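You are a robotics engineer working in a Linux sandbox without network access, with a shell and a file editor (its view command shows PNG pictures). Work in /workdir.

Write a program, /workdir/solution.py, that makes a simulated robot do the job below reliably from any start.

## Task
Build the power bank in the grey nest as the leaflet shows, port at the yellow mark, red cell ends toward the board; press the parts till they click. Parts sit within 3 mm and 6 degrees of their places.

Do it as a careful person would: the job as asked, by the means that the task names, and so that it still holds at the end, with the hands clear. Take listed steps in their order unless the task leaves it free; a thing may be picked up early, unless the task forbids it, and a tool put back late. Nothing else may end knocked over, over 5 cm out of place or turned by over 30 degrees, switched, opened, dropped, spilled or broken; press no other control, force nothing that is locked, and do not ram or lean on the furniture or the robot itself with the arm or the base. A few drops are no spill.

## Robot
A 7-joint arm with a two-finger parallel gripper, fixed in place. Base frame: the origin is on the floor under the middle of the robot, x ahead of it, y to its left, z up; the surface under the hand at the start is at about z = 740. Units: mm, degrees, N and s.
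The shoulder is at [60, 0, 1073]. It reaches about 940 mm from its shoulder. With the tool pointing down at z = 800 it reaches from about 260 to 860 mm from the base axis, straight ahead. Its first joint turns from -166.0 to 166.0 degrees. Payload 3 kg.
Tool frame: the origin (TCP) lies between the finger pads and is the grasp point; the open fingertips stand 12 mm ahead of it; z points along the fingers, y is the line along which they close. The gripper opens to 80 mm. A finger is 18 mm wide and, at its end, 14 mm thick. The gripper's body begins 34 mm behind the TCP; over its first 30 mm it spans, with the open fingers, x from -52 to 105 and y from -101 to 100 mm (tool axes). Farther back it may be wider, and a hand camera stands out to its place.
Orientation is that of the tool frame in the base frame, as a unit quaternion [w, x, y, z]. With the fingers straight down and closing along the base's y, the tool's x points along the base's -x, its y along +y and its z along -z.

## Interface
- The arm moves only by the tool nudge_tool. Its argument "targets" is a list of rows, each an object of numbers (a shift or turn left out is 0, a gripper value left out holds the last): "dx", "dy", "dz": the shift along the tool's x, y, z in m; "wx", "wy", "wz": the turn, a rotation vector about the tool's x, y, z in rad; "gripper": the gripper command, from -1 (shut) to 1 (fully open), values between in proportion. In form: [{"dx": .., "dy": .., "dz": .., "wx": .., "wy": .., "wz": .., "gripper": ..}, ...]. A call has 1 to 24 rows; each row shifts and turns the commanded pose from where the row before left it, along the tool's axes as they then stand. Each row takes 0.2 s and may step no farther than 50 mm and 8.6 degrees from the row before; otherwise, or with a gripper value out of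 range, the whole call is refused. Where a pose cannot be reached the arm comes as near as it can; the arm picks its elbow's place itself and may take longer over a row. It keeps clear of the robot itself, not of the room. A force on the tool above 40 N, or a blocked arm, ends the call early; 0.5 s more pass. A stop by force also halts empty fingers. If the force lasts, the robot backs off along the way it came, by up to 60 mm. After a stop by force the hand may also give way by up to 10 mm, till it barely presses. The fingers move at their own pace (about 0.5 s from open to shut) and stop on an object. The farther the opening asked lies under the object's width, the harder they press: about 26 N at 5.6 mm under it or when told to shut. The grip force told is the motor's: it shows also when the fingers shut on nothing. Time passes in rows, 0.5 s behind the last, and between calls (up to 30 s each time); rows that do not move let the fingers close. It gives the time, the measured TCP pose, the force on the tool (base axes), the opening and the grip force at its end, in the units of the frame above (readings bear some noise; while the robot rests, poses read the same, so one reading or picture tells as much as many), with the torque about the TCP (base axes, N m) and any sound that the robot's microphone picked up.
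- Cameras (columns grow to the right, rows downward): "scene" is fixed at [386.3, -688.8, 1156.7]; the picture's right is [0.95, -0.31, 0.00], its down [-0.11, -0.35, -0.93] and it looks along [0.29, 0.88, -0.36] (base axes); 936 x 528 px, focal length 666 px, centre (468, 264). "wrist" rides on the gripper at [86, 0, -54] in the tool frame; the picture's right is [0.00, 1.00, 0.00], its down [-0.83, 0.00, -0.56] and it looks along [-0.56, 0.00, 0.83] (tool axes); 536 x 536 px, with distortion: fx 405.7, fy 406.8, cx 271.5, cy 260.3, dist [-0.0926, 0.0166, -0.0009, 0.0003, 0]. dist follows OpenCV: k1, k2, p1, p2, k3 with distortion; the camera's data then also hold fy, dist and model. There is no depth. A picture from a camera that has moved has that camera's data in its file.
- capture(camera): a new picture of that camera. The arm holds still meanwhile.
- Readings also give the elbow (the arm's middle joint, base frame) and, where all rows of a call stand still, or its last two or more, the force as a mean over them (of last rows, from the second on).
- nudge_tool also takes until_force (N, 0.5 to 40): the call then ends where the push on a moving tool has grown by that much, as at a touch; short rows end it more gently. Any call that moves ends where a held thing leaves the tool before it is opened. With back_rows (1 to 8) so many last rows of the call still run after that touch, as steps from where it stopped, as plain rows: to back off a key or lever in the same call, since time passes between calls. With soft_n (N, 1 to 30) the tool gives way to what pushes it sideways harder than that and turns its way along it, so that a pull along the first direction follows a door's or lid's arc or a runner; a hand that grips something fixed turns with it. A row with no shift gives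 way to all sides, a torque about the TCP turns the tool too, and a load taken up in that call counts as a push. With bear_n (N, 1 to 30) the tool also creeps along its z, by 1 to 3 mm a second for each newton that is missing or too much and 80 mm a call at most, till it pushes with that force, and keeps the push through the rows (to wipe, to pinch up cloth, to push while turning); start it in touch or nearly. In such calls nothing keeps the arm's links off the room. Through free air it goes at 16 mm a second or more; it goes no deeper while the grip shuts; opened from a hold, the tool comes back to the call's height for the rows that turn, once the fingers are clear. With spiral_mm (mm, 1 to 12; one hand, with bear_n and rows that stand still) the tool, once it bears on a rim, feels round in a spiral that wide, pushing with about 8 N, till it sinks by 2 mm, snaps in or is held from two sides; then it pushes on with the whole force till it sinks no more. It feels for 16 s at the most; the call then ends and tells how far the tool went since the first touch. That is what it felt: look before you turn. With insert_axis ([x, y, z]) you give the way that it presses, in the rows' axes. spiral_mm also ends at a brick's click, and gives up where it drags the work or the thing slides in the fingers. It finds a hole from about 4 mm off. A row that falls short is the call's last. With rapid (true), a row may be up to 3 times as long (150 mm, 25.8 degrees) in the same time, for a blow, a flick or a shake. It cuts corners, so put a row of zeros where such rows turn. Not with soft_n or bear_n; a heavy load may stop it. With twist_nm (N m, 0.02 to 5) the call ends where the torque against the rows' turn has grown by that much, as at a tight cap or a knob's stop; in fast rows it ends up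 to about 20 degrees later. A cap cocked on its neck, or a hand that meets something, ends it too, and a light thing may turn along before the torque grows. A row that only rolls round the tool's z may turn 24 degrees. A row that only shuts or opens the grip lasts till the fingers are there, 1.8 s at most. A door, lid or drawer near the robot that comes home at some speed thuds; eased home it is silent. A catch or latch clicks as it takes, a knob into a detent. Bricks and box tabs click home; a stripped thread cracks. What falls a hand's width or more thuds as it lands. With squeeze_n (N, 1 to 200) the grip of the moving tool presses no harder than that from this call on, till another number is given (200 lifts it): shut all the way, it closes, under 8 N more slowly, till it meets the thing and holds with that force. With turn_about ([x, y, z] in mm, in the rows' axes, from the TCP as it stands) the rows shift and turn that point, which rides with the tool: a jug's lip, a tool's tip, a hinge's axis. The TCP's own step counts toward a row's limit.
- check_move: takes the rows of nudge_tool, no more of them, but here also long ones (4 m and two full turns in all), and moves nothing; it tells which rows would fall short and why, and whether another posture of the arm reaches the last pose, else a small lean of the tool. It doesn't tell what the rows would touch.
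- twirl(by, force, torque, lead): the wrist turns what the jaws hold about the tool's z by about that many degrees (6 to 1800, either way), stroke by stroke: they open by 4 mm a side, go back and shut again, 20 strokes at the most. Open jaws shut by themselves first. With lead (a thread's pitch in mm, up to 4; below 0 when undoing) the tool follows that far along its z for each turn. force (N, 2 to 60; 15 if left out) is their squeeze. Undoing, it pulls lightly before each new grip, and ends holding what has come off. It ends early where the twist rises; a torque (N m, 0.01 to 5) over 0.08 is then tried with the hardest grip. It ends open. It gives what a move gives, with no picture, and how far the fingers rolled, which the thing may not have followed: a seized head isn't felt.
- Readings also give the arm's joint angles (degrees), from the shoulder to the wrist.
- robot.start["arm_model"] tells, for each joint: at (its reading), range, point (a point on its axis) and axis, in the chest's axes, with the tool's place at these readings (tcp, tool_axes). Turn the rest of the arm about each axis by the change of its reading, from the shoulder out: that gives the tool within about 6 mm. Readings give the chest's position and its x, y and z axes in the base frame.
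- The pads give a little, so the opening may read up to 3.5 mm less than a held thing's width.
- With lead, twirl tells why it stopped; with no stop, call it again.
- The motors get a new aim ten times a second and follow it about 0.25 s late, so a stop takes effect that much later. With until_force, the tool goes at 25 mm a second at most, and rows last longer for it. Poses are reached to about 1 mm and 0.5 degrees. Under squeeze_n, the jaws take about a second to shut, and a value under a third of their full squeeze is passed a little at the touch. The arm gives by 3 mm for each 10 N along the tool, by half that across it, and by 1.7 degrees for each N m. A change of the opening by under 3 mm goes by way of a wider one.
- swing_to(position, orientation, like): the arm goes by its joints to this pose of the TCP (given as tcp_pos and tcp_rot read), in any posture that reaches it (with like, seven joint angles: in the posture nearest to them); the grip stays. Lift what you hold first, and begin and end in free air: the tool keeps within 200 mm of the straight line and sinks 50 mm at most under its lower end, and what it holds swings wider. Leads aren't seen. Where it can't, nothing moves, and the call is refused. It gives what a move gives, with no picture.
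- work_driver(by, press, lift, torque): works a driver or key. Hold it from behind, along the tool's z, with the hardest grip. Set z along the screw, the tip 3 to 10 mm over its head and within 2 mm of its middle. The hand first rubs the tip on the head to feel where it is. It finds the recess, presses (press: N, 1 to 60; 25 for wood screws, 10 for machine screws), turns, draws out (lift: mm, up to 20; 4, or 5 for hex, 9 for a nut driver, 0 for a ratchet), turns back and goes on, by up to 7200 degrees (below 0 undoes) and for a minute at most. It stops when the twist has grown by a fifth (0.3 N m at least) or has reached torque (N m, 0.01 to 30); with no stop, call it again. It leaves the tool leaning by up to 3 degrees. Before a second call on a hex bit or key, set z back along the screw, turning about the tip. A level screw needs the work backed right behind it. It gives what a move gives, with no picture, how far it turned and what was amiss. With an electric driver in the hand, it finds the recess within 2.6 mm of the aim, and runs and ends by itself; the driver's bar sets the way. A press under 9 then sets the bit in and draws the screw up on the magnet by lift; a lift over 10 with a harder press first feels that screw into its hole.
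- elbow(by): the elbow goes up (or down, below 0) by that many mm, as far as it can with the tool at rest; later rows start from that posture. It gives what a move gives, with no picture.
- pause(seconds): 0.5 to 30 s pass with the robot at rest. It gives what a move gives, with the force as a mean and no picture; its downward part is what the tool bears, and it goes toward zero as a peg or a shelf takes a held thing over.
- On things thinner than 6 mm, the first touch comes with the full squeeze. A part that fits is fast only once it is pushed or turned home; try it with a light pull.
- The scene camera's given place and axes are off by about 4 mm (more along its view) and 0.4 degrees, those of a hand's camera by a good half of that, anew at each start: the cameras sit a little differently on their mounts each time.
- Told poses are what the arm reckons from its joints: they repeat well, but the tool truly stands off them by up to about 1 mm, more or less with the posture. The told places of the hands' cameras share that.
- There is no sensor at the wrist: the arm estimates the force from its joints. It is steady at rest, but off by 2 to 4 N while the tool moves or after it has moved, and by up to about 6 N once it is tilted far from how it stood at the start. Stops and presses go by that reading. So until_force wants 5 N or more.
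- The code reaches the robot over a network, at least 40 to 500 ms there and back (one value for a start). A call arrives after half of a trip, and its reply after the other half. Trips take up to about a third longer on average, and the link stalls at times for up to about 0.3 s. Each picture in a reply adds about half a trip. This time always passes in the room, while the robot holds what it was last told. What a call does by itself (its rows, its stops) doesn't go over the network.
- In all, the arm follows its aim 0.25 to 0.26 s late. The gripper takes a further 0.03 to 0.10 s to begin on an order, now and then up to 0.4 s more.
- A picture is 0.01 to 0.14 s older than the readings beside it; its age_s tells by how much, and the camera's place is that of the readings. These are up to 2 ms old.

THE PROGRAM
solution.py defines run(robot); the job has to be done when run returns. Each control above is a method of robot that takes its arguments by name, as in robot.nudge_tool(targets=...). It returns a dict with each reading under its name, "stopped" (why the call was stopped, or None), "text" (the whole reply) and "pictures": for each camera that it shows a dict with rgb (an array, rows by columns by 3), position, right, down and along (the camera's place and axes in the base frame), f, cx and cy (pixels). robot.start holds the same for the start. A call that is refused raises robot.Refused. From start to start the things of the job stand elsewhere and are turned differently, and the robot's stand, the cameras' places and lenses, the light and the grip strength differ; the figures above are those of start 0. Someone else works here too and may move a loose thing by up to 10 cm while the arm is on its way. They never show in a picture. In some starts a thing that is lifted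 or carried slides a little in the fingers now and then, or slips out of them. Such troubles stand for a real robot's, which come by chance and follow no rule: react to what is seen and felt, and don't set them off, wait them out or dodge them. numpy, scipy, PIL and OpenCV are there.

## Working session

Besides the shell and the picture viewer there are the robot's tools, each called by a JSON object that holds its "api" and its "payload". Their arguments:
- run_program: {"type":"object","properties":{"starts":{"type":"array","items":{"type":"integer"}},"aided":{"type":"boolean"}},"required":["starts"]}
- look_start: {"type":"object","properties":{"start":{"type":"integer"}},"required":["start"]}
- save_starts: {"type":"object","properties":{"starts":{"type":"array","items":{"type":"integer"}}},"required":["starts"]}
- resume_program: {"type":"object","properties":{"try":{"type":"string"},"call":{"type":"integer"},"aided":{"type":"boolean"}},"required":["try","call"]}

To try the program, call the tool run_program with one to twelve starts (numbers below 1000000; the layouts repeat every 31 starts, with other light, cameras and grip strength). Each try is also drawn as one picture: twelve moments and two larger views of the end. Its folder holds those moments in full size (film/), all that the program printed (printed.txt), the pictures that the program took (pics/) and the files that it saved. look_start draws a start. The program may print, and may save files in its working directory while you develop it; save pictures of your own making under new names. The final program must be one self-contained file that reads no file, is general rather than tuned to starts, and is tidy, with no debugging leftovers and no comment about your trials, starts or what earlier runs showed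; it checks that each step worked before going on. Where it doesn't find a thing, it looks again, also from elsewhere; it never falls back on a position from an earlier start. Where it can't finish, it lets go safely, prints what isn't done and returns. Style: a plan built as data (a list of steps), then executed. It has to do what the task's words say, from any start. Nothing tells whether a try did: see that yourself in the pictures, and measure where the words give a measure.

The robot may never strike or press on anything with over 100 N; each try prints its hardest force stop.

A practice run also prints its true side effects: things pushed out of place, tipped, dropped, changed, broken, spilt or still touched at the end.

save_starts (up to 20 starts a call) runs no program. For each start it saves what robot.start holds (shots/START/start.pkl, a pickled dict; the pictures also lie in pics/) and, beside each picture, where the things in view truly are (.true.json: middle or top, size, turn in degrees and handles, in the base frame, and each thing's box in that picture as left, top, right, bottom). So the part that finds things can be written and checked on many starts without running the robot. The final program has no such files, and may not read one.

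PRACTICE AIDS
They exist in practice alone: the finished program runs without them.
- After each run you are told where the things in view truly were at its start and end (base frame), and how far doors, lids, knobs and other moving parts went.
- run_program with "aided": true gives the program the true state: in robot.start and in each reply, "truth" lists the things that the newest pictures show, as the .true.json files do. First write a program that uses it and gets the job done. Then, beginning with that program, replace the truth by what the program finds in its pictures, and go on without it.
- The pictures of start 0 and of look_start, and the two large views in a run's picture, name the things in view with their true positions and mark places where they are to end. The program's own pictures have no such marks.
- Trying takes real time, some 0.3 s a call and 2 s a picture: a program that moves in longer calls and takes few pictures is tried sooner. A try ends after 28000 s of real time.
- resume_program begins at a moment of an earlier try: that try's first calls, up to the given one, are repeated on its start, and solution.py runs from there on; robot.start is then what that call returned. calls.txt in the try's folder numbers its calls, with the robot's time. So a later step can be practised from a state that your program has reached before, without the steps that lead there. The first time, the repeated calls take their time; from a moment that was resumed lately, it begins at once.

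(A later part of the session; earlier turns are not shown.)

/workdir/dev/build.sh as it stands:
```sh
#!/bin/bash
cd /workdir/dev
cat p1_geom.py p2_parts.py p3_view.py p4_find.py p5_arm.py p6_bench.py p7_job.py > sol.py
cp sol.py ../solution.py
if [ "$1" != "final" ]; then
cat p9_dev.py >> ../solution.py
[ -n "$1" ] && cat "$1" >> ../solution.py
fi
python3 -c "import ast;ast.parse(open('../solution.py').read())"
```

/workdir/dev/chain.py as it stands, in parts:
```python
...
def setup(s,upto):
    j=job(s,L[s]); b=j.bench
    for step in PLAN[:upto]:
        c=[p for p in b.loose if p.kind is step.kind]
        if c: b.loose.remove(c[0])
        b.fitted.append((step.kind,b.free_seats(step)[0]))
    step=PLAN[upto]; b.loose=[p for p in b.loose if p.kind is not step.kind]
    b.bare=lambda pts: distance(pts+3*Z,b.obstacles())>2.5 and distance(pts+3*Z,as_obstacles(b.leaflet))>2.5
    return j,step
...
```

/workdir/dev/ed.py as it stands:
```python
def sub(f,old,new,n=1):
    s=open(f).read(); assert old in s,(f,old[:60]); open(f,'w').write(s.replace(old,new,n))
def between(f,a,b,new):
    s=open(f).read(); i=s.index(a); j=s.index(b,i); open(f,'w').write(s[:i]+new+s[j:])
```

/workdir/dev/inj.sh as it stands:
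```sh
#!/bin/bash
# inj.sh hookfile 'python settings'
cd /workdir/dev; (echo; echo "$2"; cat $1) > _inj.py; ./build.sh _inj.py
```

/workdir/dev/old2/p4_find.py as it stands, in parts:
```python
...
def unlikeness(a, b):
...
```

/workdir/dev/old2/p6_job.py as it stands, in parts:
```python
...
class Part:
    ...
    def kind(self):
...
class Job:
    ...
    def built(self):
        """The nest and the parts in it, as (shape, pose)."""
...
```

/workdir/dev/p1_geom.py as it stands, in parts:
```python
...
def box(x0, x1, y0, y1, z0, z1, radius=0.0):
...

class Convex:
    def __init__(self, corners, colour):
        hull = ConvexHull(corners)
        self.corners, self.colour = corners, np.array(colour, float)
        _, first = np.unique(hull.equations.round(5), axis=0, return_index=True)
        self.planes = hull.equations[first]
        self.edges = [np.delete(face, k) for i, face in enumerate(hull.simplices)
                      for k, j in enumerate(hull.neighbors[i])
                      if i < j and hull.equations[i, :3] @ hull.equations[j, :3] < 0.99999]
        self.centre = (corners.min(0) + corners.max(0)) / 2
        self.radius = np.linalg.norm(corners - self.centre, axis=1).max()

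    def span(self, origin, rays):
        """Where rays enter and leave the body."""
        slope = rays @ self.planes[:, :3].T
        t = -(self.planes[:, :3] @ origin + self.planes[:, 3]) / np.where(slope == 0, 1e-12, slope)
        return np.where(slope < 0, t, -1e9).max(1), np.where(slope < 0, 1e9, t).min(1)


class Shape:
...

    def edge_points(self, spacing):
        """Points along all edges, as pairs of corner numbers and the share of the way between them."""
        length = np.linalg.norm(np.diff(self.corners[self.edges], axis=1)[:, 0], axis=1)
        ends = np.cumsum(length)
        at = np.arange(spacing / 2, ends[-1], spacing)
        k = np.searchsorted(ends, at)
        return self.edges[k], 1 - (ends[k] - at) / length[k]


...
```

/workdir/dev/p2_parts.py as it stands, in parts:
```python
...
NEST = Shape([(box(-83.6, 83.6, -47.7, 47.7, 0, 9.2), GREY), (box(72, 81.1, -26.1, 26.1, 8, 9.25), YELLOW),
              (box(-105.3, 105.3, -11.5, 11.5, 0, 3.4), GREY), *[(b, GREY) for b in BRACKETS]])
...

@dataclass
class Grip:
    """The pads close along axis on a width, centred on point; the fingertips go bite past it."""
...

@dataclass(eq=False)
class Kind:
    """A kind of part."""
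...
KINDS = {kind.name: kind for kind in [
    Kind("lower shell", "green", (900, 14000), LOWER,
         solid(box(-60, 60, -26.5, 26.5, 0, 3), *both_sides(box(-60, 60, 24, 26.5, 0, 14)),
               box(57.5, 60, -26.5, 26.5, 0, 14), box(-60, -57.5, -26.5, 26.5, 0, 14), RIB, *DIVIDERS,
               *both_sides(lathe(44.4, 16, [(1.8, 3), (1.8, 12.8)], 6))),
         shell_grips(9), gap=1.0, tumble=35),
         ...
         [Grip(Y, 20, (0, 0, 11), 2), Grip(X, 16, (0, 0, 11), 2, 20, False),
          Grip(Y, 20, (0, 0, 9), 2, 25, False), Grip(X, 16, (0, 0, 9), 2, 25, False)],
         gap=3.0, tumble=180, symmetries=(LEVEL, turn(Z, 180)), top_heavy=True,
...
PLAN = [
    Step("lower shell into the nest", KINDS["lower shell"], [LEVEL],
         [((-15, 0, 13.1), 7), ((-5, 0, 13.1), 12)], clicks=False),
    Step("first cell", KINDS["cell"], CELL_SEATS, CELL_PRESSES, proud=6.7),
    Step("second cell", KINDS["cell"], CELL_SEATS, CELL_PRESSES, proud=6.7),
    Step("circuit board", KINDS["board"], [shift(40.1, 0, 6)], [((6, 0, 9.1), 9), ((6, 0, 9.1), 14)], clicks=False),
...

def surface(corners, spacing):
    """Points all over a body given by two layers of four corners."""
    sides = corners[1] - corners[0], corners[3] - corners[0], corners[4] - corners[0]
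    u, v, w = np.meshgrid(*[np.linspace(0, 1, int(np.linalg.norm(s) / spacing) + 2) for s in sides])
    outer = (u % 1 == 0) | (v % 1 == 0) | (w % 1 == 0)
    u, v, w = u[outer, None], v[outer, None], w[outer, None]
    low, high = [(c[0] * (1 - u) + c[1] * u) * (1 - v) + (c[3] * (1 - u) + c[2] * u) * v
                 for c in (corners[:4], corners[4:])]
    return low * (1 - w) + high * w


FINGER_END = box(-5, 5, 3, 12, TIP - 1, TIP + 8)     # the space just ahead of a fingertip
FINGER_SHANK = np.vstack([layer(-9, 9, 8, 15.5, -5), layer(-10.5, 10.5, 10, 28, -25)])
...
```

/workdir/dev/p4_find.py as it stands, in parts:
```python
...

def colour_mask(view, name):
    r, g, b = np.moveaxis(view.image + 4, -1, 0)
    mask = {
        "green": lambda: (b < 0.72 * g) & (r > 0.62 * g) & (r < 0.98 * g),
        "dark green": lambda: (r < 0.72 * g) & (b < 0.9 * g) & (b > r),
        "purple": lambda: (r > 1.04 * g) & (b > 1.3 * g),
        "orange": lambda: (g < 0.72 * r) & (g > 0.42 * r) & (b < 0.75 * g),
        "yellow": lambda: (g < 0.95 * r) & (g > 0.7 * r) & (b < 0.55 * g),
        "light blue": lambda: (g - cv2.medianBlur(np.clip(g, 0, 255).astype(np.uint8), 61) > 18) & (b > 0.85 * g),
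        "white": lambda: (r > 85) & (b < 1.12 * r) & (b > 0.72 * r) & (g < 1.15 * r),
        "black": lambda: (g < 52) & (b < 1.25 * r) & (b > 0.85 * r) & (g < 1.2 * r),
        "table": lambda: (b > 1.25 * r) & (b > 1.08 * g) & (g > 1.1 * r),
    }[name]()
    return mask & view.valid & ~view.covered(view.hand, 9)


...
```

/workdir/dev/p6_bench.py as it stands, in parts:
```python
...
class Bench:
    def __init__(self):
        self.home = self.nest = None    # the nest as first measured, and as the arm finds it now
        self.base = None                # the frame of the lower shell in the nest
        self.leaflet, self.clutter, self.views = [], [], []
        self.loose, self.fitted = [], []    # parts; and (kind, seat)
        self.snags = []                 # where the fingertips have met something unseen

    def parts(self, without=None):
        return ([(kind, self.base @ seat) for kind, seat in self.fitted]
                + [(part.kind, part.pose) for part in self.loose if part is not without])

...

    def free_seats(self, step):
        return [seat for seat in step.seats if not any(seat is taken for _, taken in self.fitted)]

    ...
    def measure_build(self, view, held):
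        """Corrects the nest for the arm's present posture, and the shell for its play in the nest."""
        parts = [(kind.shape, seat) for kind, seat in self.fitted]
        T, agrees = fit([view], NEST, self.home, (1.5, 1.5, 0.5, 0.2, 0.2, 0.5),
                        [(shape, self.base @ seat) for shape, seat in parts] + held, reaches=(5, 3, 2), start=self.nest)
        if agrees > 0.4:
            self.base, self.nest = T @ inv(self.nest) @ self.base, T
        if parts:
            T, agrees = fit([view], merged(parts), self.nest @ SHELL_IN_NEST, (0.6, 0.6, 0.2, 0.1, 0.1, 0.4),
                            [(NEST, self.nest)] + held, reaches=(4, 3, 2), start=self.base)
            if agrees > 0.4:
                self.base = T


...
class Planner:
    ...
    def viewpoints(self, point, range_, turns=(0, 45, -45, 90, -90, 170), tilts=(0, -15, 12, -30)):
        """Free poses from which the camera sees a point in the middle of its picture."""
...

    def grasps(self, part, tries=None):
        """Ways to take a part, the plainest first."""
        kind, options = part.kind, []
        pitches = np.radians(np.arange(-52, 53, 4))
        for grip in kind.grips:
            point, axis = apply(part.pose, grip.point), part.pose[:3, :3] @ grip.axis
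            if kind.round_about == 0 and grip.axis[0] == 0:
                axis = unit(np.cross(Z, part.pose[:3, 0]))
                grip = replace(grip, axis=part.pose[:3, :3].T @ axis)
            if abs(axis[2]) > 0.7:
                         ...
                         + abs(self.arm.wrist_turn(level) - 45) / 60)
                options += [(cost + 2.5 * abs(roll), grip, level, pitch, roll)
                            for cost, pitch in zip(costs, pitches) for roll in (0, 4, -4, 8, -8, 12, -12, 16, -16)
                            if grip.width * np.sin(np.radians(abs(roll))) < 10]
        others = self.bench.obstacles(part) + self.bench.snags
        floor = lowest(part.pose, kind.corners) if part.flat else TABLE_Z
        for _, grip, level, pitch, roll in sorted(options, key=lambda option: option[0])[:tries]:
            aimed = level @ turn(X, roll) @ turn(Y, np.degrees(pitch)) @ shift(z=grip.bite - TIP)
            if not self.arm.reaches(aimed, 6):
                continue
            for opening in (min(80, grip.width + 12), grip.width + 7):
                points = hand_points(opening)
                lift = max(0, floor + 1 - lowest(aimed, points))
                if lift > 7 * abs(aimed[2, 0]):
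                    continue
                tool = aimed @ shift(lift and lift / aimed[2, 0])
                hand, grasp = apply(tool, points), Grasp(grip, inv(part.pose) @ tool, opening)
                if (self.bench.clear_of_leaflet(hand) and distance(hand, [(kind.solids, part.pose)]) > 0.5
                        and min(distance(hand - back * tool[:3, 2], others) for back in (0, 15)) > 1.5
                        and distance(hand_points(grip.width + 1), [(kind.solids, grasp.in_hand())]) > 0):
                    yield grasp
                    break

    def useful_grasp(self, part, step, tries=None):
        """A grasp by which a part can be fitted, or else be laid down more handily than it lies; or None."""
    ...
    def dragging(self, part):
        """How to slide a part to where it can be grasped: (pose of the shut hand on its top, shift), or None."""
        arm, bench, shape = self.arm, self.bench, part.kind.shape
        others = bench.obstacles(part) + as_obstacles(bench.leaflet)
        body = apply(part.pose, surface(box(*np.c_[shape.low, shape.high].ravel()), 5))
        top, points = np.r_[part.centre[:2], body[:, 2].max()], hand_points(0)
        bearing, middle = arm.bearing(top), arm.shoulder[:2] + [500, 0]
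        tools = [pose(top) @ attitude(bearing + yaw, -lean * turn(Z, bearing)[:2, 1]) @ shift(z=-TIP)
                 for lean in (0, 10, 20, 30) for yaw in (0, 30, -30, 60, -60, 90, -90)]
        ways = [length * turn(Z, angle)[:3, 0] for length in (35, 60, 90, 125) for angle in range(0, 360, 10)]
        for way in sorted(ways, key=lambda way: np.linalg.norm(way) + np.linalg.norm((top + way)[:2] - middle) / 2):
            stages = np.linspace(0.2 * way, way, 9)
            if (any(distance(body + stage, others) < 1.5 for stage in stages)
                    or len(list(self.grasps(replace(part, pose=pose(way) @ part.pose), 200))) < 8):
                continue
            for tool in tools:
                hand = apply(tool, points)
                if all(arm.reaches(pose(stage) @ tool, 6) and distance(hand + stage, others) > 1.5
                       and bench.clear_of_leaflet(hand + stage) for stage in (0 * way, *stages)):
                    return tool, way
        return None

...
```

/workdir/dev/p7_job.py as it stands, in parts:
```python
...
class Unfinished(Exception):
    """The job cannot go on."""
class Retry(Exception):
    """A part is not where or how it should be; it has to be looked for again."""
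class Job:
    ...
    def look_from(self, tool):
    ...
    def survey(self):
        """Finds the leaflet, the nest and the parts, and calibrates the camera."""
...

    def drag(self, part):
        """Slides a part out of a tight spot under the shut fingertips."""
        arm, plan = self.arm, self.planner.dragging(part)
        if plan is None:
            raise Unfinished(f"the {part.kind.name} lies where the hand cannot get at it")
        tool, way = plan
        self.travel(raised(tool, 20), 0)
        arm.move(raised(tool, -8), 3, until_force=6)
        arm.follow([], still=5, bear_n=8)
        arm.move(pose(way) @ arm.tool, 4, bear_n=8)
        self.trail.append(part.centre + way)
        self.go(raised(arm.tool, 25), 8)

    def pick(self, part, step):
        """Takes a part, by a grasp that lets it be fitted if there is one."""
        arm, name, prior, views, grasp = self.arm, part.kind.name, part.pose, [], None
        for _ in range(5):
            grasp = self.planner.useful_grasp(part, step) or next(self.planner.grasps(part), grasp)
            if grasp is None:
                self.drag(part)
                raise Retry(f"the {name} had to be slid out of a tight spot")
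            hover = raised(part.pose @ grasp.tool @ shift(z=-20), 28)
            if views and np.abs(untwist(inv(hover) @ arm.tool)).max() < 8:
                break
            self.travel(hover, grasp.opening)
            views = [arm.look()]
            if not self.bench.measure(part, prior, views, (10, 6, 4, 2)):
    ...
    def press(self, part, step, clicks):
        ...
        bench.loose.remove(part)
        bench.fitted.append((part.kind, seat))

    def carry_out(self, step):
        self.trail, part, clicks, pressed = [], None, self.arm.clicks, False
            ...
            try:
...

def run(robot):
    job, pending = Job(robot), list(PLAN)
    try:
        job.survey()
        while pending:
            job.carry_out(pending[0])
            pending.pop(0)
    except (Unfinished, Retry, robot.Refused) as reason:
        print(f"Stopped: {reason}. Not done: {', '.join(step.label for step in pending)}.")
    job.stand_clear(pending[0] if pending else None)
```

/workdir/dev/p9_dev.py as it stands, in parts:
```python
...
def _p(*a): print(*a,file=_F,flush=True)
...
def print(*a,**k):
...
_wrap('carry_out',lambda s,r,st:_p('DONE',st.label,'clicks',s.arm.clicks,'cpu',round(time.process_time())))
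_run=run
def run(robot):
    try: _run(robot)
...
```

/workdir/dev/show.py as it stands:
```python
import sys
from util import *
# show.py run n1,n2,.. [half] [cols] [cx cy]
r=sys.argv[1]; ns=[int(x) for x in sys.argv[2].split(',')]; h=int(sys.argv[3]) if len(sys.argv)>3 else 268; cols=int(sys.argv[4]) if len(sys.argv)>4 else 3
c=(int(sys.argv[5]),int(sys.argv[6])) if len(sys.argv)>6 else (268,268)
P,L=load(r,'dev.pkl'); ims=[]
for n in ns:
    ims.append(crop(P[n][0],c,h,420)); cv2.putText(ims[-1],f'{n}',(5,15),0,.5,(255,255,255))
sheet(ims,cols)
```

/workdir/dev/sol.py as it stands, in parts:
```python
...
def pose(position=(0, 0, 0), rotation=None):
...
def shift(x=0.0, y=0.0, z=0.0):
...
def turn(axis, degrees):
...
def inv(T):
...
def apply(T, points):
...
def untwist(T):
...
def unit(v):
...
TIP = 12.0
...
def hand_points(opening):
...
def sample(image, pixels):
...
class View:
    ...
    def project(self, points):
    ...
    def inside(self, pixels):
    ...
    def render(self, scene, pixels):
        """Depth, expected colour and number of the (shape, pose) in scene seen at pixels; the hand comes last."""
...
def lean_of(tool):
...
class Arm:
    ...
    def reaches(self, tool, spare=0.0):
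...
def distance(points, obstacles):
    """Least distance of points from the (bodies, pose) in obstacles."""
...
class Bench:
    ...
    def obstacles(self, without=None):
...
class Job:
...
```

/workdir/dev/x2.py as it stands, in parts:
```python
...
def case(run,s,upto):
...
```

```bash
cd /workdir/dev; cat > x3.py <<'EOF'
from x2 import *
for run,s in (('029_start36',36),('029_start38',38)):
    j,part,step=case(run,s,4); b=j.bench; kind=part.kind
    others=b.obstacles(); print(run, untwist(inv(b.base)@part.pose).round(1), (inv(b.base)@part.pose)[:3,:3].round(2), apply(inv(b.base),part.centre).round(1))
    for grip in kind.grips:
      axis=part.pose[:3,:3]@grip.axis
      if abs(axis[2])>0.7: continue
      best=[]
      for across in (axis,-axis):
        down=unit(across*across[2]-Z); level=pose(apply(part.pose,grip.point),np.c_[np.cross(across,down),across,down])
        for pitch in range(-48,49,8):
          for roll in range(-32,33,8):
           for dx in (0,-5,5):
            tool=level@turn(X,roll)@turn(Y,pitch)@shift(dx,0,grip.bite-TIP)
            if not j.arm.reaches(tool,6): continue
            hand=apply(tool,hand_points(grip.width+7))
            best.append((round(distance(hand,others),1),round(distance(hand,[(kind.solids,part.pose)]),1),pitch,roll,dx))
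      best=[x for x in best if x[1]>0.5]
      print(grip.width,grip.point,[tuple(map(float,x)) for x in sorted(best)[::-1][:5]], '| dx0',[tuple(map(float,x)) for x in sorted(best)[::-1] if x[4]==0][:2])
EOF
OMP_NUM_THREADS=1 python3 x3.py; python3 show.py 029_start36 104,105,107,108 150 4 268 300; cp a.png a1.png;  python3 show.py 029_start38 78,79 150 2
```

```text
029_start36 [ 33.1   2.9  14.3  -2.7 -48.8 171.8] [[-1.   -0.02 -0.04]
 [ 0.03 -0.85 -0.52]
 [-0.02 -0.53  0.85]] [32.9 -0.7 20.3]
20 (0, 0, 11) [(2.9, 1.7, 0.0, 32.0, 0.0), (2.9, 1.7, 0.0, 32.0, -5.0), (2.9, 1.7, 0.0, -32.0, 5.0), (2.9, 1.7, 0.0, -32.0, 0.0), (2.6, 1.8, 8.0, 32.0, 0.0)] | dx0 [(2.9, 1.7, 0.0, 32.0, 0.0), (2.9, 1.7, 0.0, -32.0, 0.0)]
16 (0, 0, 11) [(1.7, 2.3, 24.0, -8.0, 5.0), (1.7, 2.3, -24.0, 8.0, -5.0), (1.3, 2.3, 32.0, -8.0, 5.0), (1.3, 2.3, -32.0, 8.0, -5.0), (1.2, 3.5, 32.0, 0.0, 5.0)] | dx0 [(-0.1, 1.6, 0.0, 16.0, 0.0), (-0.1, 1.6, 0.0, -16.0, 0.0)]
20 (0, 0, 9) [(1.3, 1.7, 8.0, 32.0, 0.0), (1.3, 1.7, -8.0, -32.0, 0.0), (1.2, 2.0, 0.0, 32.0, 0.0), (1.2, 2.0, 0.0, 32.0, -5.0), (1.2, 2.0, 0.0, -32.0, 5.0)] | dx0 [(1.3, 1.7, 8.0, 32.0, 0.0), (1.3, 1.7, -8.0, -32.0, 0.0)]
16 (0, 0, 9) [(0.3, 2.2, 24.0, -8.0, 5.0), (0.3, 2.2, -24.0, 8.0, -5.0), (0.3, 2.0, 16.0, 8.0, 5.0), (0.3, 2.0, -16.0, -8.0, -5.0), (0.1, 2.2, 24.0, 8.0, 5.0)] | dx0 [(-1.2, 1.3, 0.0, 16.0, 0.0), (-1.2, 1.3, 0.0, -16.0, 0.0)]
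029_start38 [ 45.5   3.4  18.4 -38.4  87.2  71.3] [[-0.33 -0.87  0.35]
 [ 0.17  0.31  0.93]
 [-0.93  0.37  0.05]] [47.9  9.9 18.8]
20 (0, 0, 11) [(0.5, 1.4, 40.0, 16.0, 5.0), (0.5, 1.4, -40.0, -16.0, -5.0), (0.3, 1.4, 32.0, 16.0, 5.0), (0.3, 1.4, -32.0, -16.0, -5.0), (0.1, 1.5, 0.0, 16.0, -5.0)] | dx0 [(-0.2, 2.3, 16.0, 8.0, 0.0), (-0.2, 2.3, -16.0, -8.0, 0.0)]
20 (0, 0, 9) [(-0.2, 1.4, 40.0, 16.0, 5.0), (-0.2, 1.4, -40.0, -16.0, -5.0), (-0.5, 1.4, 24.0, -16.0, 5.0), (-0.5, 1.4, 16.0, -16.0, 5.0), (-0.5, 1.4, -16.0, 16.0, -5.0)] | dx0 [(-0.6, 2.2, 32.0, 8.0, 0.0), (-0.6, 2.2, -32.0, -8.0, 0.0)]
```

```bash
cd /workdir/dev; cat > x.py <<'EOF'
from ed import *
sub('p2_parts.py','''          Grip(Y, 20, (0, 0, 9), 2, 25, False), Grip(X, 16, (0, 0, 9), 2, 25, False)],''','''          Grip(Y, 20, (0, 0, 9), 2, 25, False), Grip(X, 16, (0, 0, 9), 2, 25, False),
          *[Grip(Y, 20, (x, 0, 10), 1.5, 50, False) for x in (-5, 5)],
          *[Grip(X, 16, (0, y, 10), 1.5, 50, False) for y in (-6.5, 6.5)]],''')
sub('p6_bench.py','''    def grasps(self, part, tries=None):
        """Ways to take a part, the plainest first."""''','''    def grasps(self, part, tries=None, margin=1.5):
        """Ways to take a part that keep margin mm off other things, the plainest first."""''')
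sub('p6_bench.py','for back in (0, 15)) > 1.5','for back in (0, 15)) > margin')
sub('p6_bench.py','''            if not self.arm.reaches(aimed, 6):
                continue
''','''            if not self.arm.reaches(aimed, 6):
                continue
            grip = replace(grip, fitting=grip.fitting and abs(roll) <= 4)
''')
sub('p7_job.py','''        """Slides a part out of a tight spot under the shut fingertips."""
        arm, plan = self.arm, self.planner.dragging(part)
        if plan is None:
            raise Unfinished(f"the {part.kind.name} lies where the hand cannot get at it")
        tool, way = plan
''','''        """Slides a part along a way under the shut fingertips."""
        arm = self.arm
''')
sub('p7_job.py','def drag(self, part):','def drag(self, part, tool, way):')
sub('p7_job.py','''            grasp = self.planner.useful_grasp(part, step) or next(self.planner.grasps(part), grasp)
            if grasp is None:
                self.drag(part)
                raise Retry(f"the {name} had to be slid out of a tight spot")
''','''            grasp = (self.planner.useful_grasp(part, step) or next(self.planner.grasps(part), grasp)
                     or self.tight_grasp(part))
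''')
sub('p7_job.py','''    def pick(self''','''    def tight_grasp(self, part):
        """Deals with a part that has no free grasp: it is slid out if it can be, else the fingers squeeze in."""
        slide = self.planner.dragging(part)
        if slide:
            self.drag(part, *slide)
            raise Retry(f"the {part.kind.name} had to be slid out of a tight spot")
        for margin in (0.3, -1):
            for grasp in self.planner.grasps(part, margin=margin):
                return grasp
        raise Unfinished(f"the {part.kind.name} lies where the hand cannot get at it")

    def pick(self''')
EOF
python3 x.py; ./build.sh; cat > x3.py <<'EOF'
from x2 import *
for run,s in (('029_start36',36),('029_start38',38)):
    j,part,step=case(run,s,4)
    for m in (1.5,0.3,-1):
        t=time.time(); g=next(j.planner.grasps(part,margin=m),None); print(run,m,g and (g.grip,lean_of(part.pose@g.tool).round(),g.opening),round(time.time()-t,1))
EOF
OMP_NUM_THREADS=1 python3 x3.py; grep -h -A0 -E "insert n[0-9]+ .*until_force': 12" ../runs/02[1-9]*/log.txt | grep -E "op 1[89]\." | awk '{print $9,$10,$11,$15,$16,$17,$18}' | head -50
```

```text
029_start36 1.5 (Grip(axis=array([1., 0., 0.]), width=16, point=(0, -6.5, 10), bite=1.5, cost=50, fitting=False), array([  1., -32.]), 28) 5.2
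029_start36 0.3 (Grip(axis=array([1., 0., 0.]), width=16, point=(0, -6.5, 10), bite=1.5, cost=50, fitting=False), array([ -2., -32.]), 28) 3.0
029_start36 -1 (Grip(axis=array([0., 1., 0.]), width=20, point=(0, 0, 11), bite=2, cost=0.0, fitting=True), array([ -5., -28.]), 32) 0.4
029_start38 1.5 (Grip(axis=array([0., 1., 0.]), width=20, point=(-5, 0, 10), bite=1.5, cost=50, fitting=False), array([32., 41.]), 32) 2.9
029_start38 0.3 (Grip(axis=array([0., 1., 0.]), width=20, point=(0, 0, 11), bite=2, cost=0.0, fitting=True), array([24., 17.]), 32) 0.4
029_start38 -1 (Grip(axis=array([0., 1., 0.]), width=20, point=(0, 0, 11), bite=2, cost=0.0, fitting=True), array([27., 16.]), 32) 0.1
[0.5, 0.5, 2.4, F [-0.4, 1.0, 5.6]
[0.3, 0.5, 1.9, F [-2.5, 2.8, 5.2]
[0.5, 0.4, 2.4, F [-1.8, -1.5, 4.2]
[-0.3, 0.2, 2.7, F [-0.9, 2.2, 2.8]
[-0.2, 0.1, 2.4, F [1.5, 0.5, 4.6]
[-0.0, 0.1, 2.2, F [0.8, 3.3, 4.2]
[-0.3, 0.6, 2.2, F [-1.3, 2.0, 4.8]
[0.6, 0.5, 2.0, F [-0.4, -0.3, 5.5]
[0.8, 0.2, 2.2, F [-1.5, -0.6, 4.4]
[0.6, 0.9, 1.7, F [0.4, -0.2, 4.1]
[-0.1, 0.3, 2.5, F [0.4, 0.7, 5.1]
[0.7, 0.0, 2.5, F [-0.9, 0.6, 3.2]
[0.4, -0.3, 2.4, F [0.7, 1.8, 2.8]
[-0.7, 0.4, 2.5, F [4.5, 2.7, 2.3]
[0.0, 0.0, 2.7, F [1.0, 3.2, 3.0]
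[0.2, 0.4, 2.4, F [-2.5, 1.8, 5.2]
[1.0, 0.6, 2.5, F [1.0, 1.5, 4.7]
[0.4, -0.2, 1.8, F [-0.5, -0.6, 3.5]
[0.0, 0.3, 1.2, F [-0.5, -0.5, 4.4]
[0.4, 0.6, 2.5, F [-0.4, 0.5, 6.6]
[0.1, 0.2, 1.8, F [-0.6, 0.3, 4.9]
[0.6, 0.7, 2.3, F [-0.2, 1.7, 4.0]
[0.5, 0.8, 2.2, F [-0.5, -0.1, 6.1]
[0.6, -0.1, 2.2, F [-1.2, -0.3, 6.0]
[0.4, 0.3, 2.6, F [-0.7, 1.5, 6.9]
[-0.2, 0.2, 2.0, F [1.0, 2.2, 5.4]
[1.0, 0.0, 3.5, F [0.1, -0.5, 7.3]
[0.4, -0.1, 1.7, F [-1.3, 0.8, 6.4]
[0.4, -0.0, 1.2, F [-1.0, 1.7, 6.0]
[0.7, 0.5, 3.0, F [-0.8, 0.5, 3.1]
[0.6, 0.3, 2.3, F [-1.1, -0.6, 6.9]
[0.4, 0.4, 2.2, F [-1.4, -0.1, 5.3]
[0.2, 0.2, 1.5, F [1.7, -0.8, 5.2]
[1.1, 1.0, 1.6, F [3.1, -1.5, 3.2]
[0.7, 0.3, 2.7, F [-1.5, 1.9, 3.3]
[0.2, 0.0, 2.3, F [-1.5, -0.7, 5.6]
[0.1, 0.3, 1.7, F [1.6, 1.5, 4.0]
[0.8, -0.7, 2.7, F [-0.6, 0.2, 5.9]
[0.7, -0.1, 1.7, F [1.7, -0.8, 5.2]
[-0.5, 0.6, 2.0, F [1.6, 2.7, 5.7]
[0.5, 0.3, 2.0, F [-1.0, 1.4, 4.2]
[0.2, 0.4, 2.3, F [-0.7, 1.9, 5.6]
```

```bash
cd /workdir/dev; cat > f_err.py <<'EOF'
# ---- practice only: an unseen error of the held part's place at the first insertion of each step
_ERR={}; _ch=Job.check_hold; _R=[None]
def _bad(self,view):
    r=_ch(self,view); f=sys._getframe(1)
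    if _R[0] is None: _R[0]=np.random.default_rng(int(self.arm.robot.start['pictures']['wrist']['rgb'].sum())+SEED)
    if f.f_code.co_name=='insert' and f.f_locals['clearance']==10 and f.f_locals['step'].label not in _ERR:
        a=_R[0].uniform(0,6.28); _ERR[f.f_locals['step'].label]=1
        self.in_hand=shift(SIZE*np.cos(a),SIZE*np.sin(a))@self.in_hand; _p('INJECT error',self.held.kind.name,round(np.degrees(a)))
    return r
Job.check_hold=_bad
EOF
./inj.sh f_err.py "SIZE=2.5; SEED=0"
```

```text
(no output)
```

{"api": "run_program", "payload": {"starts": [43,44,45,46], "aided": true}}

```text
start 43: the program ran to its end; ended at 738 s after 377 calls; force stops 0; side effects: none; picture: runs/030_start43/film.png
truly, at the start (base frame, mm): lower shell middle [482.0, 184.0, 749.0], turned -47.0 degrees; circuit board middle [557.0, 75.0, 746.0], turned -53.0 degrees; battery cell middle [764.0, 204.0, 750.0], turned -27.0 degrees; battery cell middle [713.0, 507.0, 750.0], turned -124.0 degrees; display module middle [650.0, 4.0, 747.0], turned -152.0 degrees; upper shell middle [566.0, -52.0, 749.0], turned 80.0 degrees; push button middle [827.0, -74.0, 747.0], turned -4.0 degrees; small parts holder middle [640.0, -160.0, 744.0], turned -90.0 degrees
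truly, at the end (base frame, mm): lower shell middle [679.0, 139.0, 759.0], turned -90.0 degrees; display module middle [679.0, 107.0, 766.0], turned -90.0 degrees; upper shell middle [679.0, 139.0, 769.0], turned -90.0 degrees; push button middle [663.0, 108.0, 776.0], turned 54.0 degrees; small parts holder middle [640.0, -160.0, 744.0], turned -90.0 degrees; cell rest middle [790.0, 271.0, 743.0], turned -65.0 degrees; power bank leaflet middle [982.0, 90.0, 873.0], turned -92.0 degrees
circuit board: the board does not stand in its seat
display module: the display does not stand in its seat

start 44: the program ran to its end; ended at 774 s after 320 calls; force stops 0; side effects: none; picture: runs/030_start44/film.png
truly, at the start (base frame, mm): lower shell middle [561.0, 116.0, 749.0], turned -160.0 degrees; circuit board middle [788.0, -84.0, 746.0], turned 24.0 degrees; battery cell middle [816.0, 228.0, 750.0], turned 133.0 degrees; battery cell middle [674.0, 124.0, 750.0], turned -104.0 degrees; display module middle [547.0, -33.0, 747.0], turned 146.0 degrees; upper shell middle [589.0, -156.0, 749.0], turned 90.0 degrees; push button middle [479.0, -26.0, 747.0], turned -41.0 degrees
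truly, at the end (base frame, mm): lower shell middle [680.0, -59.0, 759.0], turned -90.0 degrees; display module middle [680.0, -92.0, 766.0], turned -87.0 degrees; upper shell middle [681.0, -59.0, 770.0], turned -90.0 degrees; push button middle [664.0, -91.0, 777.0], turned -13.0 degrees; small parts holder middle [640.0, -360.0, 744.0], turned -90.0 degrees; cell rest middle [755.0, 160.0, 743.0], turned -90.0 degrees; power bank leaflet middle [946.0, -148.0, 873.0], turned -95.0 degrees
display module: the display does not stand in its seat
display module: the display does not stand in its seat

start 45: the program ran to its end; ended at 593 s after 305 calls; force stops 0; side effects: none; picture: runs/030_start45/film.png
truly, at the start (base frame, mm): lower shell middle [800.0, 187.0, 749.0], turned -88.0 degrees; circuit board middle [568.0, -64.0, 746.0], turned -23.0 degrees; battery cell middle [553.0, 326.0, 750.0], turned -22.0 degrees; battery cell middle [814.0, 298.0, 750.0], turned 13.0 degrees; display module middle [620.0, -57.0, 747.0], turned 93.0 degrees; upper shell middle [804.0, -120.0, 749.0], turned 77.0 degrees; push button middle [568.0, -117.0, 747.0], turned -66.0 degrees
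truly, at the end (base frame, mm): lower shell middle [680.0, 140.0, 759.0], turned -90.0 degrees; display module middle [680.0, 108.0, 766.0], turned 90.0 degrees; upper shell middle [680.0, 140.0, 769.0], turned -90.0 degrees; push button middle [664.0, 108.0, 776.0], turned -7.0 degrees; small parts holder middle [640.0, -160.0, 744.0], turned -90.0 degrees; cell rest middle [755.0, 360.0, 743.0], turned -90.0 degrees; power bank leaflet middle [978.0, 139.0, 873.0], turned -90.0 degrees
display module: the display does not stand in its seat

start 46: the program ran to its end; ended at 597 s after 262 calls; force stops 0; side effects: none; picture: runs/030_start46/film.png
truly, at the start (base frame, mm): lower shell middle [532.0, 143.0, 749.0], turned -148.0 degrees; circuit board middle [607.0, -65.0, 746.0], turned 44.0 degrees; battery cell middle [762.0, 220.0, 750.0], turned 108.0 degrees; battery cell middle [725.0, 302.0, 750.0], turned 171.0 degrees; display module middle [888.0, -110.0, 747.0], turned 115.0 degrees; upper shell middle [758.0, -86.0, 749.0], turned -139.0 degrees; push button middle [666.0, -17.0, 747.0], turned 131.0 degrees; small parts holder middle [640.0, -160.0, 744.0], turned -90.0 degrees
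truly, at the end (base frame, mm): lower shell middle [680.0, 140.0, 759.0], turned -90.0 degrees; display module middle [680.0, 108.0, 766.0], turned 90.0 degrees; upper shell middle [680.0, 140.0, 769.0], turned -90.0 degrees; push button middle [663.0, 109.0, 776.0], turned 175.0 degrees; small parts holder middle [640.0, -160.0, 744.0], turned -90.0 degrees; cell rest middle [755.0, 360.0, 743.0], turned -90.0 degrees; power bank leaflet middle [975.0, 169.0, 873.0], turned -88.0 degrees
```

```bash
cd /workdir/dev; python3 insp.py 030; grep -E "spiral" ../runs/030*/log.txt | cut -c1-220
```

```text
030_start43 ! | A ! | A ! | ! <the board does not stand in its se> boa:3~/3 | ! <the display does not stand in its > dis:46~/47 A | ! | ! |
030_start44 ! | ! | ! | ! | ! <the display does not stand in its > dis:32~/32 A dis:None/1 dis:None/ dis:0/1 <the display does not stand in its > dis:2~/2 | ! | but:None/ ! |
030_start45 ! | ! | A ! | ! | ! <the display does not stand in its > dis:40~/40 A | ! | ! |
030_start46 ! | ! | ! | ! | A ! | ! | ! |
../runs/030_start43/log.txt:  t655.2 insert n0 at [678.3, 138.8, 785.9] err [] F [1.6, -0.3, -2.7] op 51.8 {'bear_n': 9, 'spiral_mm': 3, 'insert_axis': [-0.028270318166089617, -0.002948241755823977, 0.9995959668692831]}
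../runs/030_start43/log.txt:  t719.9 insert n0 at [661.6, 107.7, 790.9] err [] F [-0.3, -0.6, -0.7] op 11.5 {'bear_n': 9, 'spiral_mm': 3, 'insert_axis': [-0.004239225136064322, 0.0014264122331353762, 0.9999899971091645]}
../runs/030_start45/log.txt:  t83.0 insert n0 at [679.8, 141.0, 766.8] err [] F [0.4, 0.9, 0.1] op 52.2 {'bear_n': 9, 'spiral_mm': 3, 'insert_axis': [-0.004243209314654678, -0.007072015524424462, 0.9999659903072377]}
../runs/030_start45/log.txt:  t574.5 insert n0 at [662.6, 109.2, 791.2] err [] F [-0.8, 1.0, 0.1] op 11.3 {'bear_n': 9, 'spiral_mm': 3, 'insert_axis': [-0.015563657459502984, -0.004220991933104278, 0.9998699694428189]}
../runs/030_start46/log.txt:  t101.3 insert n0 at [680.2, 140.4, 764.4] err [] F [-0.1, -0.2, 0.1] op 52.0 {'bear_n': 9, 'spiral_mm': 3, 'insert_axis': [-8.002336682310946e-06, -0.005657652034394044, 0.9999839953266353]}
../runs/030_start46/log.txt:  t507.0 insert n0 at [678.9, 141.4, 777.9] err [] F [0.4, -1.9, 1.1] op 52.2 {'bear_n': 9, 'spiral_mm': 3, 'insert_axis': [0.008478393979621093, -0.0028327904484219384, 0.9999600452687109]}
../runs/030_start46/log.txt:  t575.7 insert n0 at [662.3, 109.9, 790.4] err [] F [1.0, -0.5, 1.9] op 11.4 {'bear_n': 9, 'spiral_mm': 3, 'insert_axis': [-0.011322943965431015, 0.005641466781363154, 0.9999199791945909]}
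```

```bash
cd /workdir/dev; awk '/INJECT error display/{f=1} /DONE display/{f=0} f' ../runs/030_start44/log.txt | grep -vE "PIC|trim|travel" | cut -c1-250 | tail -n +12 | head -60; grep DONE ../runs/030_start44/log.txt
```

```text
    fit measure display pic 58 q 0.91 d [0.57, 0.1, -0.73, -0.5, -1.21, 0.28] -> [677.73, -91.55, 764.69] yaw -90.00 tilt 30.8
  t459.6 pick n5 at [680.4, -94.4, 802.7] err [-0.6, 0.4, 0.0, -0.1, 0.2, -0.0] F [0.0, 0.2, -0.4] op 28.2 {'until_force': 10}
    fit measure display pic 59 q 0.69 d [0.94, 0.13, -1.24, -0.49, -0.77, 0.2] -> [678.05, -91.52, 764.2] yaw -90.08 tilt 31.3
    fit measure display pic 59 q 0.54 d [0.1, 0.02, -0.16, -0.08, 0.08, -0.08] -> [678.14, -91.5, 764.05] yaw -90.16 tilt 31.4
  t465.5 pick n3 at [679.1, -92.1, 786.9] err [-0.1, 0.6, 0.5, 0.1, 0.1, 0.1] F [-0.3, 0.1, -0.5] op 28.2 {'until_force': 10}
    fit measure display pic 60 q 0.59 d [0.49, 0.19, -0.63, 0.16, -0.43, 0.03] -> [677.57, -91.37, 764.84] yaw -90.25 tilt 31.6
    fit measure display pic 60 q 0.52 d [0.27, 0.28, -0.36, -0.24, 0.26, 0.18] -> [677.81, -91.13, 764.49] yaw -90.07 tilt 31.9
  t472.9 pick n0 at [679.0, -93.1, 786.6] err [] F [-0.5, -0.1, 0.7] op 15.0 
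    fit pick display pic 61 q 0.53 d [-0.18, -0.55, 0.39, 4.4, -0.8, 0.04] -> [677.58, -91.68, 764.65] yaw -89.97 tilt 30.9
  t475.6 pick n3 at [678.4, -93.0, 801.6] err [-0.4, 0.5, 0.0, 0.1, 0.0, -0.1] F [-0.8, 0.1, -0.6] op 15.0 
    HOLD display pic 62 q [0.53, 0.53, 0.53] n 3 ref 0.53 d [0.03, -0.33, 0.42, 2.1, 0.53, 0.16]
  t483.8 set_aside n9 at [559.3, -36.0, 767.0] err [0.8, -0.1, 1.5, -0.1, -0.4, -0.0] F [1.5, -0.5, 3.1] op 15.0 {'until_force': 12}
  !! snap stopped in row 7: the force on the tool changed by as much as was asked; the commanded pose now lies on the row's line, as far along as the tool got
  t487.5 set_aside n6 at [559.1, -36.1, 763.2] err [0.6, -0.2, 4.5, 0.2, -0.1, -0.1] F [0.8, -0.1, 0.7] op 15.0 {'until_force': 12}
  t489.4 let_go n0 at [558.8, -36.0, 762.2] err [] F [0.0, 0.1, -0.5] op 24.0 
  t491.7 let_go n4 at [559.1, -36.2, 787.5] err [0.3, -0.2, 0.3, 0.0, -0.0, -0.0] F [0.5, 0.5, -0.2] op 24.0 
ASIDE display module [559. -36. 763.] lean [  3. -24.] part [569.43, -35.78, 768.06] yaw -89.63 tilt 0.2
    locate display pics [64, 65] mid [571.0, -45.0, 750.0] n 120 flat True q 0.26 merit 21 [576.9, -45.7, 747.8] [576.89, -45.74, 754.8] yaw 90.38 tilt 179.9
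    locate display pics [64, 65] mid [571.0, -45.0, 750.0] n 373 flat False q 0.19 merit 16 [563.0, -46.8, 751.2] [556.62, -49.61, 751.69] yaw 121.58 tilt 93.8
INSPECT display [574. -41. 750.] None truth [('circuit', [571.0, -41.0, 746.0], -92.0, 0), ('display', [571.0, -33.0, 750.0], -89.0, 1)]
    locate display pics [66, 67] mid [673.0, -51.0, 767.0] n 120 flat True q 0.00 merit 0 [678.1, -54.2, 748.3] [672.77, -54.16, 743.83] yaw 90.00 tilt 50.0
    locate display pics [66, 67] mid [673.0, -51.0, 767.0] n 373 flat False q 0.00 merit 0 [672.1, -56.7, 776.9] [665.68, -56.43, 774.1] yaw -95.15 tilt 66.1
INSPECT display [689. -41. 750.] None truth [('lower s', [679.0, -59.0, 759.0], -90.0, 0), ('battery', [667.0, -44.0, 763.0], -90.0, 8), ('battery', [692.0, -44.0, 763.0], -90.0, 8)]
    locate display pics [69, 70] mid [570.0, -40.0, 754.0] n 120 flat True q 0.84 merit 97 [569.6, -33.3, 751.5] [569.6, -33.3, 744.5] yaw 91.47 tilt 0.3
    locate display pics [69, 70] mid [570.0, -40.0, 754.0] n 373 flat False q 0.84 merit 97 [569.5, -33.4, 751.6] [569.46, -33.62, 744.59] yaw 91.39 tilt 1.6
INSPECT display [571. -40. 750.] ([569.6, -33.3, 751.5], '[569.6, -33.3, 744.5] yaw 91.47 tilt 0.3', True) truth [('circuit', [571.0, -41.0, 746.0], -92.0, 0), ('display', [571.0, -33.0, 750.0], -89.0, 1)]
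    fit measure display pic 71 q 0.83 d [0.2, 0.48, -0.74, -0.37, -0.04, 0.02] -> [569.81, -32.87, 743.77] yaw 91.48 tilt 0.6
  t547.0 pick n5 at [569.8, -32.5, 781.0] err [-0.1, 0.2, 0.2, -0.1, -0.1, -0.0] F [0.4, 2.1, -1.0] op 32.1 {'until_force': 10}
    fit measure display pic 72 q 0.85 d [0.07, 0.38, -0.53, -0.17, -0.1, -0.22] -> [569.69, -32.94, 743.97] yaw 91.25 tilt 0.4
    fit measure display pic 72 q 0.86 d [-0.06, 0.15, -0.08, 0.17, -0.09, 0.03] -> [569.63, -32.77, 743.88] yaw 91.28 tilt 0.3
  t549.8 pick n3 at [569.7, -33.1, 764.8] err [-0.0, -0.2, -0.2, 0.1, -0.2, 0.2] F [-1.1, -0.1, 0.9] op 32.1 {'until_force': 10}
    fit measure display pic 73 q 0.85 d [0.03, 0.68, -0.79, 0.29, -0.16, -0.16] -> [569.65, -32.59, 743.71] yaw 91.31 tilt 0.0
    fit measure display pic 73 q 0.85 d [-0.03, 0.18, -0.12, 0.31, -0.09, 0.06] -> [569.63, -32.37, 743.59] yaw 91.37 tilt 0.3
  t552.4 pick n0 at [569.4, -32.7, 764.8] err [] F [-0.6, -0.4, -0.6] op 18.9 
    fit pick display pic 74 q 0.85 d [-0.17, -0.16, 0.17, 0.89, -0.72, 0.09] -> [569.64, -31.85, 743.86] yaw 91.31 tilt 1.3
  t555.1 pick n3 at [569.1, -32.6, 779.0] err [-0.3, 0.0, -0.9, 0.0, 0.1, 0.1] F [-1.0, -0.2, -1.4] op 18.9 
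    HOLD display pic 75 q [0.84, 0.8, 0.41] n 3 ref 0.85 d [-0.02, -0.02, 0.03, 0.14, -0.09, 0.0]
    fit measure_build nest pic 75 q 0.65 d [0.07, 0.53, -0.39, -0.03, -0.09, 0.03] -> [679.3, -59.42, 740.97] yaw -90.03 tilt 0.2
    fit measure_build whole pic 75 q 0.29 d [-0.59, -0.17, 0.36, 0.06, -0.04, -0.08] -> [678.72, -59.55, 750.93] yaw -90.11 tilt 0.1
  t562.5 insert n2 at [678.3, -92.2, 794.0] err [-0.0, 0.1, -0.5, -0.1, -0.0, -0.3] F [0.4, -1.4, -0.7] op 18.9 {'until_force': 10}
    HOLD display pic 76 q [0.97, 0.96, 0.22] n 3 ref 0.85 d [-0.15, -0.01, 0.07, 0.06, -0.11, 0.02]
    fit measure_build nest pic 76 q 0.66 d [-0.4, 0.63, -0.37, 0.01, -0.06, -0.0] -> [678.83, -59.31, 740.99] yaw -90.06 tilt 0.1
    fit measure_build whole pic 76 q 0.40 d [-0.68, -0.04, 0.33, 0.11, 0.0, 0.04] -> [678.16, -59.31, 750.92] yaw -90.02 tilt 0.0
  t574.9 insert n11 at [679.0, -92.5, 785.1] err [0.7, -0.2, 2.8, -0.3, -0.3, -0.1] F [-1.3, 0.4, 4.7] op 18.9 {'until_force': 12}
  t577.4 let_go n0 at [679.0, -92.5, 785.9] err [] F [-0.5, 0.2, -1.4] op 23.7 
  t579.7 let_go n4 at [678.1, -92.8, 807.3] err [-0.9, -0.3, -3.6, 0.3, 0.3, -0.0] F [-0.3, 2.0, -1.5] op 23.7 
    fit insert display pic 77 q 0.26 d [-0.65, 3.12, -2.61, 0.36, 1.6, 3.2] -> [677.31, -88.69, 760.62] yaw 93.17 tilt 1.7
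>> display module: the display does not stand in its seat
    locate display pics [79, 80] mid [677.0, -92.0, 772.0] n 120 flat True q 0.27 merit 1 [680.4, -87.8, 748.3] [675.23, -86.43, 743.83] yaw 75.00 tilt 50.0
    locate display pics [79, 80] mid [677.0, -92.0, 772.0] n 373 flat False q 0.92 merit 169 [678.0, -92.3, 767.4] [677.95, -92.1, 760.39] yaw 93.07 tilt 1.6
INSPECT display [694. -97. 750.] ([678.0, -92.3, 767.4], '[677.95, -92.1, 760.39] yaw 93.07 tilt 1.6', False) truth [('lower s', [680.0, -60.0, 759.0], -90.0, 0), ('circuit', [679.0, -100.0, 762.0], -90.0, 0), ('display', [679.0, -92.0, 767.0], -87.0
  t604.6 press n2 at [678.1, -92.6, 795.4] err [-0.1, 0.3, 0.1, 0.3, -0.0, 0.0] F [-0.5, 0.3, -0.6] op 0.0 {'until_force': 10}
  t610.4 press n21 at [679.9, -93.0, 785.2] err [1.7, -0.1, 9.9, -0.4, -0.6, 0.0] F [-5.2, 0.5, 20.7] op 0.0 {'until_force': 34}
  t612.7 press n4 at [676.2, -92.5, 803.8] err [-2.0, 0.4, -11.5, -0.1, 0.2, 0.0] F [0.3, 0.1, -0.3] op 0.0 
DONE lower shell into the nest clicks 0 cpu 17
DONE first cell clicks 1 cpu 21
DONE second cell clicks 2 cpu 34
DONE circuit board clicks 2 cpu 46
DONE display module clicks 3 cpu 151
DONE upper shell clicks 4 cpu 166
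DONE push button clicks 5 cpu 171
```

```bash
cd /workdir/dev; grep -n "fitted" p*.py chain.py lay.py x2.py; cat > x.py <<'EOF'
from ed import *
sub('p2_parts.py','''@dataclass
class Step:''','''@dataclass(eq=False)
class Step:''')
sub('p6_bench.py','''        self.loose, self.fitted = [], []    # parts; and (kind, seat)
''','''        self.loose = []                 # parts
        self.fitted = {}                # the seat of each step that is done
''')
sub('p6_bench.py','''[(kind, self.base @ seat) for kind, seat in self.fitted]''','''[(step.kind, self.base @ seat) for step, seat in self.fitted.items()]''')
sub('p6_bench.py','''for _, taken in self.fitted)''','''for taken in self.fitted.values())''')
sub('p6_bench.py','''[(kind.shape, seat) for kind, seat in self.fitted]''','''[(step.kind.shape, seat) for step, seat in self.fitted.items()]''')
sub('p7_job.py','bench.fitted.append((part.kind, seat))','bench.fitted[step] = seat')
sub('chain.py','b.fitted.append((step.kind,b.free_seats(step)[0]))','b.fitted[step]=b.free_seats(step)[0]')
sub('p4_find.py','def colour_mask(','''def missing(view, shape, T, others):
    """Tells whether a shape should be in plain sight, yet the view is more like the scene without it."""
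    pixels = view.project(apply(T, shape.hull_points(1.5)))
    _, colour, owner = view.render([(shape, T), *others], pixels)
    own = (owner == 0) & view.inside(pixels)
    if own.mean() < 0.2:
        return False
    seen = sample(view.image, pixels[None, own])[0]
    return unlikeness(seen, colour[own]).mean() > unlikeness(seen, view.render(others, pixels[own])[1]).mean()


def colour_mask(''')
# move surface() to the geometry part
s=open('p2_parts.py').read(); i=s.index('def surface('); j=s.index('FINGER_END')
fn=s[i:j]; open('p2_parts.py','w').write(s[:i].rstrip('\n')+'\n'+s[j:])
sub('p1_geom.py','class Convex:',fn+'class Convex:')
sub('p1_geom.py','''    def edge_points(self''','''    def hull_points(self, spacing):
        """Points all over the box that encloses the shape."""
        return surface(box(*np.c_[self.low, self.high].ravel()), spacing)

    def edge_points(self''')
sub('p6_bench.py','surface(box(*np.c_[shape.low, shape.high].ravel()), 5)','shape.hull_points(5)')
sub('p6_bench.py','''    def free_seats(self''','''    def pending(self):
        return [step for step in PLAN if step not in self.fitted]

    def free_seats(self''')
sub('p7_job.py','''    def carry_out(self''','''    def review(self):
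        """Looks at the build. A step whose part is missing, from two sides, counts as not done."""
        bench, suspects = self.bench, list(self.bench.fitted)
        for turns in ((0, 45, -45), (90, -90, 170)):
            for tool in islice(self.planner.viewpoints(bench.base[:3, 3], 190, turns), bool(suspects)):
                view = self.look_from(tool)
                scene = {step: (step.kind.shape, bench.base @ seat) for step, seat in bench.fitted.items()}
                suspects = [step for step in suspects if missing(view, *scene[step], [
                    (NEST, bench.nest), *[scene[other] for other in scene if other is not step]])]
        for step in suspects:
            print(f"{step.label}: the {step.kind.name} is not in its seat")
            del bench.fitted[step]

    def carry_out(self''')
between('p7_job.py','def run(robot):','    job.stand_clear','''def run(robot):
    job = Job(robot)
    try:
        job.survey()
        for _ in range(len(PLAN) + 4):
            for step in job.bench.pending()[:1]:
                job.carry_out(step)
                job.review()
    except (Unfinished, Retry, robot.Refused) as reason:
        print(f"Stopped: {reason}")
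    pending = job.bench.pending()
    print(f"Not done: {', '.join(step.label for step in pending)}." if pending else "The power bank is built.")
''')
s=open('p9_dev.py').read()
s=s.replace("_run=run\n","""_mi=missing
def missing(view,shape,T,others):
    pixels = view.project(apply(T, shape.hull_points(1.5)))
    _, colour, owner = view.render([(shape, T), *others], pixels)
    own = (owner == 0) & view.inside(pixels); name=next(k for k,v in KINDS.items() if v.shape is shape)
    if own.any():
        seen = sample(view.image, pixels[None, own])[0]
        _p(f'    REVIEW {name} pic {view.n} own {own.mean():.2f} with {unlikeness(seen, colour[own]).mean():.3f} without {unlikeness(seen, view.render(others, pixels[own])[1]).mean():.3f}')
    return _mi(view,shape,T,others)
_run=run
""")
open('p9_dev.py','w').write(s)
EOF
python3 x.py; ./build.sh; sed -n '/the hand (tool frame)/,/^def hand_points/p' p2_parts.py
```

```text
p6_bench.py:24:        self.loose, self.fitted = [], []    # parts; and (kind, seat)
p6_bench.py:28:        return ([(kind, self.base @ seat) for kind, seat in self.fitted]
p6_bench.py:45:        return [seat for seat in step.seats if not any(seat is taken for _, taken in self.fitted)]
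p6_bench.py:102:        parts = [(kind.shape, seat) for kind, seat in self.fitted]
p6_bench.py:202:        """A grasp by which a part can be fitted, or else be laid down more handily than it lies; or None."""
p7_job.py:172:        """Takes a part, by a grasp that lets it be fitted if there is one."""
p7_job.py:320:        bench.fitted.append((part.kind, seat))
chain.py:9:        b.fitted.append((step.kind,b.free_seats(step)[0]))
# ---------------------------------------------------------------- the hand (tool frame)

DOWN = pose(rotation=np.diag([-1.0, 1, -1]))
MOUNT = shift(85.7, 0, -54.9) @ turn(Y, -34.2) @ turn(Z, 90)
TIP = 12.0
RELEASE = 3.2   # how much wider than a part the fingers open inside the build
FINGER_END = box(-5, 5, 3, 12, TIP - 1, TIP + 8)     # the space just ahead of a fingertip
FINGER_SHANK = np.vstack([layer(-9, 9, 8, 15.5, -5), layer(-10.5, 10.5, 10, 28, -25)])
FINGER_POINTS = np.vstack([surface(box(-9, 9, 0, 14.8, -5, TIP), 2.5), surface(FINGER_SHANK, 6),
                           surface(box(-10.5, 10.5, 0, 28, -36, -25), 8), np.linspace(-5 * Z, TIP * Z, 18)])
BODY_POINTS = np.vstack([surface(np.vstack([layer(-22, 22, -101, 101, -34), layer(-32, 32, -101, 101, -120)]), 16),
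                         surface(np.vstack([layer(-36, -22, -60, 60, -34), layer(-52, -22, -60, 60, -43)]), 8),
                         surface(box(-52, -25, -60, 60, -105, -43), 16),
                         apply(MOUNT, surface(box(-14, 14, -14, 14, -28, 3), 12)),
                         surface(box(-75, 75, -75, 75, -270, -125), 50)])
FINGER = Shape([(b, (58, 58, 58)) for b in (box(-9, 9, -0.1, 8.3, -5.6, 11.3), box(-9, 9, 8.3, 15.5, -5.6, 11.3),
                                            FINGER_SHANK, box(-11, 11, 13, 30, -45, -22))])


def hand_points(opening):
```

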